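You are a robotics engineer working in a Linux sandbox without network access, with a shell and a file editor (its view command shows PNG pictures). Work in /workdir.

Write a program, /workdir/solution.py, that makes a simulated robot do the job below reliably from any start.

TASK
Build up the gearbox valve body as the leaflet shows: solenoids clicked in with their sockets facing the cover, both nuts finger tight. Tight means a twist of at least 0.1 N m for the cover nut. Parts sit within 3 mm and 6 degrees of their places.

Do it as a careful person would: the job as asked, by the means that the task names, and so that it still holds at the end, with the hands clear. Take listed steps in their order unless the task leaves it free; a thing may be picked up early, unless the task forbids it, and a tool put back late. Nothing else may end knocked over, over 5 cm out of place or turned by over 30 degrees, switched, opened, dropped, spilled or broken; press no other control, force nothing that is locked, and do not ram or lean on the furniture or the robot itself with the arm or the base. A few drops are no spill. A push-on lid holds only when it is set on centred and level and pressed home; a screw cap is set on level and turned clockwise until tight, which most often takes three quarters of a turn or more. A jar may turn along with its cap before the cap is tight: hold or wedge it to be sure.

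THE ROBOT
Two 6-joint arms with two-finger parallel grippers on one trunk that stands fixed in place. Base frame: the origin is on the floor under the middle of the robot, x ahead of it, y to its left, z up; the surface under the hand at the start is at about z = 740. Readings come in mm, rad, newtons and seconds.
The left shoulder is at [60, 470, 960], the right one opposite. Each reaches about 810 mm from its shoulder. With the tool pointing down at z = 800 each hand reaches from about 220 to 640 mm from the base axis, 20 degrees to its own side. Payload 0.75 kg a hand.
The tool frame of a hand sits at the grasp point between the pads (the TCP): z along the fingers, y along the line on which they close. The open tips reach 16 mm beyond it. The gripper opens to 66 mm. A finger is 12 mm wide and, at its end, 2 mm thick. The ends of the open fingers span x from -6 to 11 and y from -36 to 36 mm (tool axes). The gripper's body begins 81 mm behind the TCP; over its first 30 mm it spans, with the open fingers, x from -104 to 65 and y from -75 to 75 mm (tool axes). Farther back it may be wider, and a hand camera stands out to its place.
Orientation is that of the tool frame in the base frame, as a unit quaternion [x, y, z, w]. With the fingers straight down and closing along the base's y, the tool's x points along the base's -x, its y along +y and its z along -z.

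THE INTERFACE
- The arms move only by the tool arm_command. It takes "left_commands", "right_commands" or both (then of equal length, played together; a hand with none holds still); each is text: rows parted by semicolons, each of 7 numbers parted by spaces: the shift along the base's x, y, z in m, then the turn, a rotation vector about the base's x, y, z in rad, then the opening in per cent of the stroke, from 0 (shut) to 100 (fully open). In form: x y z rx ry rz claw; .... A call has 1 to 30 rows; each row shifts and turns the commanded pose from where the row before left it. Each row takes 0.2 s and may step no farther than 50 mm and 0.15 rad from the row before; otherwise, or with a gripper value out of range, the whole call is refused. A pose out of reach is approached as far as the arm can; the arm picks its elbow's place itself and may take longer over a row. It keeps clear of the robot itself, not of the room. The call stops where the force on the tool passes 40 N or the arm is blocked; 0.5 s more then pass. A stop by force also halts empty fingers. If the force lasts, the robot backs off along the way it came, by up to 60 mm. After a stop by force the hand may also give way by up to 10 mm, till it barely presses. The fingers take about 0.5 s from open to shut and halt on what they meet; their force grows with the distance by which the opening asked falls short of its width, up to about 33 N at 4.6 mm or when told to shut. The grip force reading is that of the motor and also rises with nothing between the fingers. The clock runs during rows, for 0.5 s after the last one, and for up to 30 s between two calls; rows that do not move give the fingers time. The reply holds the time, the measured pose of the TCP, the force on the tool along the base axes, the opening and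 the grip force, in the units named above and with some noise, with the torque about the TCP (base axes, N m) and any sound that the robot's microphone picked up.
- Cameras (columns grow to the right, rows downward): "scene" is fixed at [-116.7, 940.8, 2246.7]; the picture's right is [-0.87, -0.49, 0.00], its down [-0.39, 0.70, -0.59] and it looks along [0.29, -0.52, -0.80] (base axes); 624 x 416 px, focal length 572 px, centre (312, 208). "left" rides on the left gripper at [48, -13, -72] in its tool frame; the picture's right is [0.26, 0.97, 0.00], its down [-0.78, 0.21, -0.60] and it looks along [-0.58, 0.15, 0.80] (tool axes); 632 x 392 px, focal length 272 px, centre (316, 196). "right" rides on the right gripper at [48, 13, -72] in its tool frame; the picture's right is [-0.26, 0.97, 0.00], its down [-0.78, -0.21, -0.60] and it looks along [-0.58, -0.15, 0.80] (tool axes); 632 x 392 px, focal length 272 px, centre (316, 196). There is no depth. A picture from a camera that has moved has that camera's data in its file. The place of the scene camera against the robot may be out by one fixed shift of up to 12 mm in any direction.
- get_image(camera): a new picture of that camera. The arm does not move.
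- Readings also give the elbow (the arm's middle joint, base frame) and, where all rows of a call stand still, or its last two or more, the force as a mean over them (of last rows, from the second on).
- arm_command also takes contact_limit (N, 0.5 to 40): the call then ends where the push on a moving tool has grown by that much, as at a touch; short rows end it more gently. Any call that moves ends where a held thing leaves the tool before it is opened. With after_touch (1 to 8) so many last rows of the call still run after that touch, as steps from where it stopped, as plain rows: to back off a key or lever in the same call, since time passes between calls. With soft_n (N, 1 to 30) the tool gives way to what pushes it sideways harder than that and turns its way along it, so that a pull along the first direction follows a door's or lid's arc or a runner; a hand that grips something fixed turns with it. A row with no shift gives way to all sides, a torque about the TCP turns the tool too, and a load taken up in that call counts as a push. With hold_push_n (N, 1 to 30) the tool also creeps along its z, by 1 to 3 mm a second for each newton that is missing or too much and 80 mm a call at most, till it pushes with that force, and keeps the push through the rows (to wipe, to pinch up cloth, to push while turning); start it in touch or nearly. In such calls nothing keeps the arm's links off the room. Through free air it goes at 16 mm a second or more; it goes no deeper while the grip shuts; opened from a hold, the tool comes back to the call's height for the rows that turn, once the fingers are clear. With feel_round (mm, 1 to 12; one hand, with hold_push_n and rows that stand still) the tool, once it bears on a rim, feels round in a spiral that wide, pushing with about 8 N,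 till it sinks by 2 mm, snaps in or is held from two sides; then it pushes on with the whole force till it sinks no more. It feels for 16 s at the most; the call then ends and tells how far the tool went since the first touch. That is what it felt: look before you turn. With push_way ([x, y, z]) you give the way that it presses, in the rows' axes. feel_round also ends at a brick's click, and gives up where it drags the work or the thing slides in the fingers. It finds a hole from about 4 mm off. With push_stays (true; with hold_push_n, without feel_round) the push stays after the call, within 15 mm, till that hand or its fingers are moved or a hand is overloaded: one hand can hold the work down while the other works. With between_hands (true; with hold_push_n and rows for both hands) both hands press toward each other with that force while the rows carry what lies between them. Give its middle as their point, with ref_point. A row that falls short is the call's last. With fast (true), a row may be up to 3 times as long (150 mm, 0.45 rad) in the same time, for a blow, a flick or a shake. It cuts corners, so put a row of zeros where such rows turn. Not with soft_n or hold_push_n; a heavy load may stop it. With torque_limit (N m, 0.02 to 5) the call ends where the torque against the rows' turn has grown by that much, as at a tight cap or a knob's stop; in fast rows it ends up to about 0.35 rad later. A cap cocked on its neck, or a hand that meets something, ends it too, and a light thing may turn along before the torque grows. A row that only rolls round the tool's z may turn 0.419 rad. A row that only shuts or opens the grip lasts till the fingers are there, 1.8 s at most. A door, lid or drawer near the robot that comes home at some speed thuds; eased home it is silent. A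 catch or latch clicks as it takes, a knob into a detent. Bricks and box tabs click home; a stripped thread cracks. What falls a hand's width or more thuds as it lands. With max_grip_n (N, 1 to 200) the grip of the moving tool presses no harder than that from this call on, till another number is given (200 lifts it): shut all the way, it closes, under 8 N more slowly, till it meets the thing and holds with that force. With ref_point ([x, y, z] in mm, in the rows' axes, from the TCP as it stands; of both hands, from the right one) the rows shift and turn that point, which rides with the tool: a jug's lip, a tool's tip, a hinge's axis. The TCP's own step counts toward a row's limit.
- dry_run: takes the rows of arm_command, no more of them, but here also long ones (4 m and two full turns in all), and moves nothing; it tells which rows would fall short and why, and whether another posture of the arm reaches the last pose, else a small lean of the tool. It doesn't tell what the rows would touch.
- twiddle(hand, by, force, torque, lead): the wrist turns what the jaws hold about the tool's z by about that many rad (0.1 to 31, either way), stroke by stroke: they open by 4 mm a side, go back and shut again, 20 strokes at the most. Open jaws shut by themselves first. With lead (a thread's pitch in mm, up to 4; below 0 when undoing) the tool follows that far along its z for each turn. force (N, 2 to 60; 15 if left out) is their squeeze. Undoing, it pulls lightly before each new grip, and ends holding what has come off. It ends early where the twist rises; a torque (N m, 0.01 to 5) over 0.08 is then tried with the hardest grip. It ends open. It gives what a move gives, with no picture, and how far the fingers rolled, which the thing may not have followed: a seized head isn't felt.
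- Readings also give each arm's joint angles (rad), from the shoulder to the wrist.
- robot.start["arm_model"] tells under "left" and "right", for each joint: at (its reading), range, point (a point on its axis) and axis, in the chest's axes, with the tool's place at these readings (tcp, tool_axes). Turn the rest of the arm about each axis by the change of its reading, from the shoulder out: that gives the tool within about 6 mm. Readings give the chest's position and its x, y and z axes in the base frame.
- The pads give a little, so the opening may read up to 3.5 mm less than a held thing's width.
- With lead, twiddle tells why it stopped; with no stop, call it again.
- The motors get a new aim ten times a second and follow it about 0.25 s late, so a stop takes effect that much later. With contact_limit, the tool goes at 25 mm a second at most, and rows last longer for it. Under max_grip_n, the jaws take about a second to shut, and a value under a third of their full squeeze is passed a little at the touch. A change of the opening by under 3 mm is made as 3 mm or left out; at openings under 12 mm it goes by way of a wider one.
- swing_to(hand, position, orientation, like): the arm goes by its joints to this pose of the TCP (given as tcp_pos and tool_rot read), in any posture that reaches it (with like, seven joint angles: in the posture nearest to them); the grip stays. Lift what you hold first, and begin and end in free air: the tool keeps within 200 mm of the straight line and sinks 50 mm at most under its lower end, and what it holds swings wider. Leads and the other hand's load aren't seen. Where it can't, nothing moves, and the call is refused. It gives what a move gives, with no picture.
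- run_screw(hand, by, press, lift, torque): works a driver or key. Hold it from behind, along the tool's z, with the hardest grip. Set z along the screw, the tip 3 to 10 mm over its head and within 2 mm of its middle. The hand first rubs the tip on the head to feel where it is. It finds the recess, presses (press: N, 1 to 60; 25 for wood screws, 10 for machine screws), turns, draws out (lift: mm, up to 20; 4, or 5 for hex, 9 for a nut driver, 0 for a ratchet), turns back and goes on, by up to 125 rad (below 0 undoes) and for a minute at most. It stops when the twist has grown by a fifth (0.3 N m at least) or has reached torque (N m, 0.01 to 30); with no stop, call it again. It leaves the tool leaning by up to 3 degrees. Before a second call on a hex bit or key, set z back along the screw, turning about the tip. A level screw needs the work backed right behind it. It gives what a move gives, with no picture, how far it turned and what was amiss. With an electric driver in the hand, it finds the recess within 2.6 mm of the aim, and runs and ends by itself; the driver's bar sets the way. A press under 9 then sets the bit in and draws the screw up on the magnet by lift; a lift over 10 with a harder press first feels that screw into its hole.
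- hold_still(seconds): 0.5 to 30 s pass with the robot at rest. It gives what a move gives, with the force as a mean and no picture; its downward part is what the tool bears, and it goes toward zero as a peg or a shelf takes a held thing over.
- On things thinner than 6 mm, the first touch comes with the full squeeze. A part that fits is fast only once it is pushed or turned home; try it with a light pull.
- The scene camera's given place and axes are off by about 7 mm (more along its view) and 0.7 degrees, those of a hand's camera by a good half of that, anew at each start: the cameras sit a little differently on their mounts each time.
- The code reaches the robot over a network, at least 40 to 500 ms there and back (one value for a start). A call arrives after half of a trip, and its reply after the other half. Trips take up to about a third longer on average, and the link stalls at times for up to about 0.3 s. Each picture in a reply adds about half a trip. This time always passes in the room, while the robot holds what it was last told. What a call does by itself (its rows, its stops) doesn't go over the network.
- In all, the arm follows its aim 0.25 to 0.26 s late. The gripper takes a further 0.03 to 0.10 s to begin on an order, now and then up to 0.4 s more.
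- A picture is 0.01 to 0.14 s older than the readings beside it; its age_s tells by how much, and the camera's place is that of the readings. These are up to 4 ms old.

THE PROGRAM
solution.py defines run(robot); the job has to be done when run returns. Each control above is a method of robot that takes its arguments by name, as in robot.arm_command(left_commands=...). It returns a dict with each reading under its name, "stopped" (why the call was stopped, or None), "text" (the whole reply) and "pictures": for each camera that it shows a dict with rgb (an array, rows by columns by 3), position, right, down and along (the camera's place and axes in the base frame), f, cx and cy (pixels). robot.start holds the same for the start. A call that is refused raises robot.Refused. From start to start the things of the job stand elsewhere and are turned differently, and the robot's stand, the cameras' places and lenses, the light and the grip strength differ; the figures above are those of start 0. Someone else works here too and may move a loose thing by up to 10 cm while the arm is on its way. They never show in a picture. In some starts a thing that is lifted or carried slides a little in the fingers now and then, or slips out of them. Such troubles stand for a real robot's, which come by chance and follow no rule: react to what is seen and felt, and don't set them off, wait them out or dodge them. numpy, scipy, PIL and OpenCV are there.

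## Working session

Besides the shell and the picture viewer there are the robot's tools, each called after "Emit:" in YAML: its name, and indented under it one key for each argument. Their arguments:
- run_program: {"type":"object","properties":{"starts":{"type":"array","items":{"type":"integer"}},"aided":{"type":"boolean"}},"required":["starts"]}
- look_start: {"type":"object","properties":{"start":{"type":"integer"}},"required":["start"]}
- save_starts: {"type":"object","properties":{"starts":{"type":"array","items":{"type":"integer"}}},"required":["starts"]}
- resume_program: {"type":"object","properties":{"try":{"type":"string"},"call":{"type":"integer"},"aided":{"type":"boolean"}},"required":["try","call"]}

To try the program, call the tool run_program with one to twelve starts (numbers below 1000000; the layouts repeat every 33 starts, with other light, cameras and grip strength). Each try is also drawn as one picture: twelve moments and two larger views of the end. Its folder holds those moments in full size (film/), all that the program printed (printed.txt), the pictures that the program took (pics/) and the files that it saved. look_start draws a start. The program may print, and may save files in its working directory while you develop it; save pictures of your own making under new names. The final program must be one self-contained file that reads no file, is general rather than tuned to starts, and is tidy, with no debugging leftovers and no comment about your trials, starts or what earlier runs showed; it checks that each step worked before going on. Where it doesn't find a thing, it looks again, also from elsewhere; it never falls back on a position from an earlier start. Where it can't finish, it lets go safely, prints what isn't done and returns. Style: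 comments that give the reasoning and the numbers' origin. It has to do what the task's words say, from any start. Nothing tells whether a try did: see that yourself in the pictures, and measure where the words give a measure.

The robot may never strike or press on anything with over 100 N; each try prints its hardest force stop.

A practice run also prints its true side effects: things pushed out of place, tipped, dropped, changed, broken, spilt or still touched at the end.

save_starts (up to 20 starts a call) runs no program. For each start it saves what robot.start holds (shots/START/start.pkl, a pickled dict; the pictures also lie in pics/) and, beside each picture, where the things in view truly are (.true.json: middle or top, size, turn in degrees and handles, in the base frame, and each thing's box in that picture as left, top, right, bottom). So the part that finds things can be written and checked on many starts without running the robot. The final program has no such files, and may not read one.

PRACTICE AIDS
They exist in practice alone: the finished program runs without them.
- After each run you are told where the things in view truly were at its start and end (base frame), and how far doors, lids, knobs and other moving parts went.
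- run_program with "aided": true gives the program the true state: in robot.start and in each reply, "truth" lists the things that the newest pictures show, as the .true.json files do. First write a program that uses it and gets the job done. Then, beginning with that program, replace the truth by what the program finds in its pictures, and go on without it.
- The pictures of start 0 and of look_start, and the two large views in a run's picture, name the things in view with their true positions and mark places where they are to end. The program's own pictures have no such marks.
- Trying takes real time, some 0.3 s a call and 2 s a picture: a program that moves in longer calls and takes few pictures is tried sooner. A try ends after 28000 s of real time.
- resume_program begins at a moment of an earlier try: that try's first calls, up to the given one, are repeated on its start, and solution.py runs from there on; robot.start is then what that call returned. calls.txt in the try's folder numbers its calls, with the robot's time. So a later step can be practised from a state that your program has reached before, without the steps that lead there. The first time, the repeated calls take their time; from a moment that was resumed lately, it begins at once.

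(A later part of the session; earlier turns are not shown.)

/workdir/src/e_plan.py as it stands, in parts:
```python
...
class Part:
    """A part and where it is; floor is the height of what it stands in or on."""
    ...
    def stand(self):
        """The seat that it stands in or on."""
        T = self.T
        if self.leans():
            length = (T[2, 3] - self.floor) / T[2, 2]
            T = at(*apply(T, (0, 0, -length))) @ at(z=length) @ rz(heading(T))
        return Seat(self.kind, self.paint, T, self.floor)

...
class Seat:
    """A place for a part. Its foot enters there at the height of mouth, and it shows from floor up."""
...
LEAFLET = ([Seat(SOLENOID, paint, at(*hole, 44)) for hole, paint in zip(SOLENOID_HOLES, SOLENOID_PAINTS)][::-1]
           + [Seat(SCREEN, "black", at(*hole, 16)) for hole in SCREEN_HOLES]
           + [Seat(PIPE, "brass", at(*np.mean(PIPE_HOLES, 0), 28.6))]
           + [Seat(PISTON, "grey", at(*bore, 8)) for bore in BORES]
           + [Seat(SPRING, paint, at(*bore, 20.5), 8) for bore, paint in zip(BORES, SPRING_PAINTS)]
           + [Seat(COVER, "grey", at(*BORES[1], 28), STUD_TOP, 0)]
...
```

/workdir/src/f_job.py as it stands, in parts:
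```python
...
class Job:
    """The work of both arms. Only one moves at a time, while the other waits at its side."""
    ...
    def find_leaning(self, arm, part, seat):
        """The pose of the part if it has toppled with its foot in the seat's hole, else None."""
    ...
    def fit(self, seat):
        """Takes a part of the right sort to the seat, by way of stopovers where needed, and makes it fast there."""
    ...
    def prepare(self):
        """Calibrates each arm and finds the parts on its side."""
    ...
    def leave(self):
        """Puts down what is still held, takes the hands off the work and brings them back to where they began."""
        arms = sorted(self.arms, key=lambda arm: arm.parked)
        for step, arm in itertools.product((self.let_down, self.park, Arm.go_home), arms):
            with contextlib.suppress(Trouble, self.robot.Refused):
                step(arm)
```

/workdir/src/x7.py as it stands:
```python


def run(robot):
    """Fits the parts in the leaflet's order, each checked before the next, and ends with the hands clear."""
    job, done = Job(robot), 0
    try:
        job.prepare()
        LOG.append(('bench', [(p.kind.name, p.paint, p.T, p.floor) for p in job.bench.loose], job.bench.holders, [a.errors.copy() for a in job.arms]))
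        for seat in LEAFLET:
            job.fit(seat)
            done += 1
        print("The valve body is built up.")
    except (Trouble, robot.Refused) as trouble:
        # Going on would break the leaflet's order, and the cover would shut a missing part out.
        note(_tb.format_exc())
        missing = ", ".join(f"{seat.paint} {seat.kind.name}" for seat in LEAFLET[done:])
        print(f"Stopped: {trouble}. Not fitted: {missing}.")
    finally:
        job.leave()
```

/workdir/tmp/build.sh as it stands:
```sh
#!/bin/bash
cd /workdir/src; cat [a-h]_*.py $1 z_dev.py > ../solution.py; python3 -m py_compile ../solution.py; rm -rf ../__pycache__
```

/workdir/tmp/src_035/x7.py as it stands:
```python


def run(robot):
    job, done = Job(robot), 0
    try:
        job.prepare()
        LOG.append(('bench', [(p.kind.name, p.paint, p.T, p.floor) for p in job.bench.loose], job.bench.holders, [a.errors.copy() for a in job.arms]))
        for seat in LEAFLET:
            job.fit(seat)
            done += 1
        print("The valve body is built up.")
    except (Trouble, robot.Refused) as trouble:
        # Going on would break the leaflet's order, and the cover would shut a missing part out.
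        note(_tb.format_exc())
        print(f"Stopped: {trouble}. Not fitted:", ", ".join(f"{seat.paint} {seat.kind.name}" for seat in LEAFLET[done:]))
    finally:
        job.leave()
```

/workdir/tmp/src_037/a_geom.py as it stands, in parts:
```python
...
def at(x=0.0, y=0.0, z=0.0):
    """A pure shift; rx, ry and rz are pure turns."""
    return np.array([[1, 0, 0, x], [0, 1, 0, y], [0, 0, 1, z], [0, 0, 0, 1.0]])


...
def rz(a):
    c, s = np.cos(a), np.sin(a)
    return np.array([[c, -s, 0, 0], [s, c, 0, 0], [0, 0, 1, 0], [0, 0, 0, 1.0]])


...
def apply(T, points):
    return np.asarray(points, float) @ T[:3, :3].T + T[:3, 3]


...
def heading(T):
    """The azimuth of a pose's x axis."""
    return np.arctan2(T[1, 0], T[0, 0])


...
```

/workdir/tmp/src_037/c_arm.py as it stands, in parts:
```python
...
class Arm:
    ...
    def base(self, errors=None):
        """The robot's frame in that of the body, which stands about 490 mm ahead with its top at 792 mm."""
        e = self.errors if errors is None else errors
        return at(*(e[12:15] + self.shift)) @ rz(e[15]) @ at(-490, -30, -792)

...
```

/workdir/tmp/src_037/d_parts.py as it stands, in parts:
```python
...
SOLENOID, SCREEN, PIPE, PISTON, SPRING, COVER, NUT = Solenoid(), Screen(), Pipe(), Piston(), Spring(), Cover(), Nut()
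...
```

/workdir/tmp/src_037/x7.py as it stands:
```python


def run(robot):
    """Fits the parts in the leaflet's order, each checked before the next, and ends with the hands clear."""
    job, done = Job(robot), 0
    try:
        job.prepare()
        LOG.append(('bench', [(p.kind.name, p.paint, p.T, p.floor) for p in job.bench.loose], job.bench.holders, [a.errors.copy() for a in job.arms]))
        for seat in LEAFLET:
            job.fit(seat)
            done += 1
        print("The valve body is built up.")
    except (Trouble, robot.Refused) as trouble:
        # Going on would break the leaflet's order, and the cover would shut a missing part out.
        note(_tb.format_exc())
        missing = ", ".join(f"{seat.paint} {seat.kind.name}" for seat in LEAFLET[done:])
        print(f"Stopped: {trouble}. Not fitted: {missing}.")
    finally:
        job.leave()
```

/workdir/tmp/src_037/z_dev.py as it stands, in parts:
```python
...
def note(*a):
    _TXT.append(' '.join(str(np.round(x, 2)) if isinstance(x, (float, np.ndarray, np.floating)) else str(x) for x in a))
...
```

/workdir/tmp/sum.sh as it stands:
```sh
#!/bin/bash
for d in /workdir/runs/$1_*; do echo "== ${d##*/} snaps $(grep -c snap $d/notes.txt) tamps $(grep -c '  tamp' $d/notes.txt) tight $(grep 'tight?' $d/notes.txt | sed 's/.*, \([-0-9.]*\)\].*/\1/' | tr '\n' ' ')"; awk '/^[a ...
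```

```bash
cd /workdir; tmp/build.sh x7.py; md5sum solution.py; sed -n 262,336p src/f_job.py
```

```text
227c3a9534fbb63376b694d251902182  solution.py
        self.check_hold(arm, arm.look())
        T = seat.T @ carry.last @ inv(arm.hold)
        arm.settle(at(z=8) @ T, tolerance=2.0, height=3.0)
        arm.follow(arm.line(at(z=8) @ T, at(z=-3) @ T, 3))
        note('    set down', gap(T, arm.tool()) * [1, 1, 1, 57, 57, 57])
        self.let_go(arm, seat.T @ carry.last, seat.floor)

    def drag(self, carry):
        """Draws the cover over the bench to where the arm can lift it."""
        arm, end = carry.arm, carry.seat.T @ carry.last @ inv(carry.arm.hold)
        went = arm.follow(arm.line(arm.tool(), end, 8))
        note('    dragged', gap(end, arm.tool()) * [1, 1, 1, 57, 57, 57], arm.width, force(arm))
        self.guard(arm, went)
        T = arm.tool() @ arm.hold @ inv(carry.last)
        arm.part, carry.part.T = None, at(*T[:2, 3], carry.seat.T[2, 3]) @ rz(heading(T))
        arm.grip(COVER.width + 2 * COVER.room)
        self.guard(arm, arm.move(at(z=45) @ arm.tool(), 8))

    def tries(self, carry):
        """Holds the part's foot over its seat's mouth, again and again, and yields the hand's pose for touching it.

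        If the foot does not go in where it is seen to belong, it is tried on rings round that place.
        """
        arm, seat, kind = carry.arm, carry.seat, carry.part.kind.upright
        mouth = np.r_[seat.T[:2, 3], seat.mouth]

        def touching(radius=0.0, angle=0.0):
            offset = at(radius * np.cos(angle), radius * np.sin(angle), seat.mouth + kind.height - seat.T[2, 3])
            T = offset @ seat.T @ carry.last @ inv(arm.hold)
            return arm.tipped(T, mouth) if kind is NUT else T

        self.travel(arm, at(z=7) @ touching())
        # The holes' rims are 1 mm wider than the parts, so the rings lie about that far apart.
        for radius, count in ((0, 2), (1.2, 3), (0, 1), (2.2, 6), (3.5, 6)):
            for angle in np.arange(count) * 2 * np.pi / count + radius:
                view = arm.look()
                self.check_body(arm, view)
                self.check_hold(arm, view)
                over, foot = at(z=4) @ touching(radius, angle), arm.foot()
                # A nut that is 3 degrees askew would swing the wrist round a circle 20 mm across.
                if arm.joints(over)[1] > LONGEST_REACH + 6 or kind is NUT and arm.hold[2, 2] > -np.cos(3 * DEG):
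                    raise Trouble("it has shifted too far in the fingers")
                self.guard(arm, arm.move(over, 6))
                arm.settle(over, foot, 0.7, 2.0)
                note('    over', radius, np.r_[apply(arm.tool(), foot) - apply(over, foot), 57 * gap(over, arm.tool())[3:]], arm.joints(over)[1])
                yield at(z=-4) @ over
                self.guard(arm, arm.move(at(z=7) @ touching(), 5))
        raise Trouble("it does not go in")

    def insert(self, carry, home):
        """Slides the part in and, if it is to stay, pushes it home."""
        arm, seat, kind = carry.arm, carry.seat, carry.part.kind.upright
        for touch in self.tries(carry):
            arm.follow(arm.line(at(z=4) @ touch, at(z=-8) @ touch, 4))
            note('    inside', gap(touch, arm.tool()) * [1, 1, 1, 57, 57, 57], force(arm))
            if -5 < gap(touch, arm.tool())[2] < -1.5:  # the arm may just be lagging
                arm.press(at(z=-7) @ touch, seat.T[:3, 3], 5)
            # A part that stands on the rim may also have given way in the fingers.
            self.check_hold(arm, arm.look())
            foot = apply(arm.tool(), arm.foot())
            note('    foot', foot - np.r_[seat.T[:2, 3], seat.mouth], gap(touch, arm.tool())[2])
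            if foot[2] < seat.mouth - 4:
                break
        T = seat.T @ carry.last @ inv(arm.hold)
        # The tips stay off the rim, and well off a piston's, since they could wedge between its cup and the spring.
        lowest = seat.floor + (3.5 if kind is SPRING else 1)
        T = at(z=max(0, lowest - apply(T, finger_points(arm.width))[:, 2].min())) @ T
        arm.slide(T, gap(T, arm.tool())[2], 0, seat.T[:3, 3], min(15, kind.push))
        note('    down', gap(T, arm.tool()) * [1, 1, 1, 57, 57, 57], force(arm))
        self.push(arm, T, seat, kind.push if home else 4)
        self.let_go(arm, seat.T @ carry.last, seat.floor)
        carry.part.kind, carry.part.T = kind, seat.T

    @staticmethod
    def push(arm, T, seat, most):
```

Emit:
run_program:
  starts: [85]

```text
start 85: the program ran to its end; ended at 1363 s after 937 calls; force stops 0; side effects: none; picture: runs/038_start85/film.png
truly, at the start (base frame, mm): accumulator piston middle [602.0, -217.0, 752.0], turned -113.0 degrees; coil spring middle [468.0, -286.0, 762.0], turned -72.0 degrees; accumulator piston middle [586.0, -296.0, 752.0], turned -121.0 degrees; coil spring middle [484.0, -334.0, 762.0], turned -72.0 degrees; accumulator piston middle [562.0, -371.0, 752.0], turned -112.0 degrees; coil spring middle [453.0, -239.0, 762.0], turned -72.0 degrees; oil screen middle [400.0, -240.0, 766.0], turned -72.0 degrees; oil screen middle [413.0, -278.0, 766.0], turned -72.0 degrees; feed pipe middle [434.0, -342.0, 772.0], turned -72.0 degrees; accumulator cover middle [613.0, 314.0, 755.0], turned -57.0 degrees; shift solenoid middle [429.0, 286.0, 781.0], turned -98.0 degrees; shift solenoid middle [422.0, 236.0, 781.0], turned -98.0 degrees; shift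 solenoid middle [415.0, 187.0, 781.0], turned -98.0 degrees; shift solenoid middle [366.0, 295.0, 781.0], turned -98.0 degrees; shift solenoid middle [358.0, 245.0, 781.0], turned -98.0 degrees; shift solenoid middle [351.0, 196.0, 781.0], turned -98.0 degrees
truly, at the end (base frame, mm): oil screen middle [493.0, -100.0, 788.0], turned -57.0 degrees; oil screen middle [493.0, -135.0, 788.0], turned -87.0 degrees; feed pipe middle [443.0, -118.0, 794.0], turned -90.0 degrees; accumulator cover middle [458.0, 15.0, 807.0], turned -90.0 degrees; shift solenoid middle [537.0, -83.0, 803.0], turned -89.0 degrees; shift solenoid middle [537.0, 85.0, 803.0], turned -90.0 degrees; shift solenoid middle [537.0, -41.0, 803.0], turned -91.0 degrees; shift solenoid middle [537.0, -125.0, 803.0], turned -90.0 degrees; shift solenoid middle [537.0, 43.0, 803.0], turned -90.0 degrees; shift solenoid middle [537.0, 1.0, 803.0], turned -90.0 degrees; cover nut middle [458.0, -63.0, 826.0], turned -138.0 degrees; cover nut middle [458.0, 93.0, 826.0], turned -84.0 degrees; spring holder middle [442.0, -295.0, 749.0], turned -71.0 degrees; solenoid holder middle [392.0, 243.0, 755.0], turned -99.0 degrees
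A nut is tight at 0.34 N m.
A nut is tight at 0.35 N m.
The valve body is built up.
```

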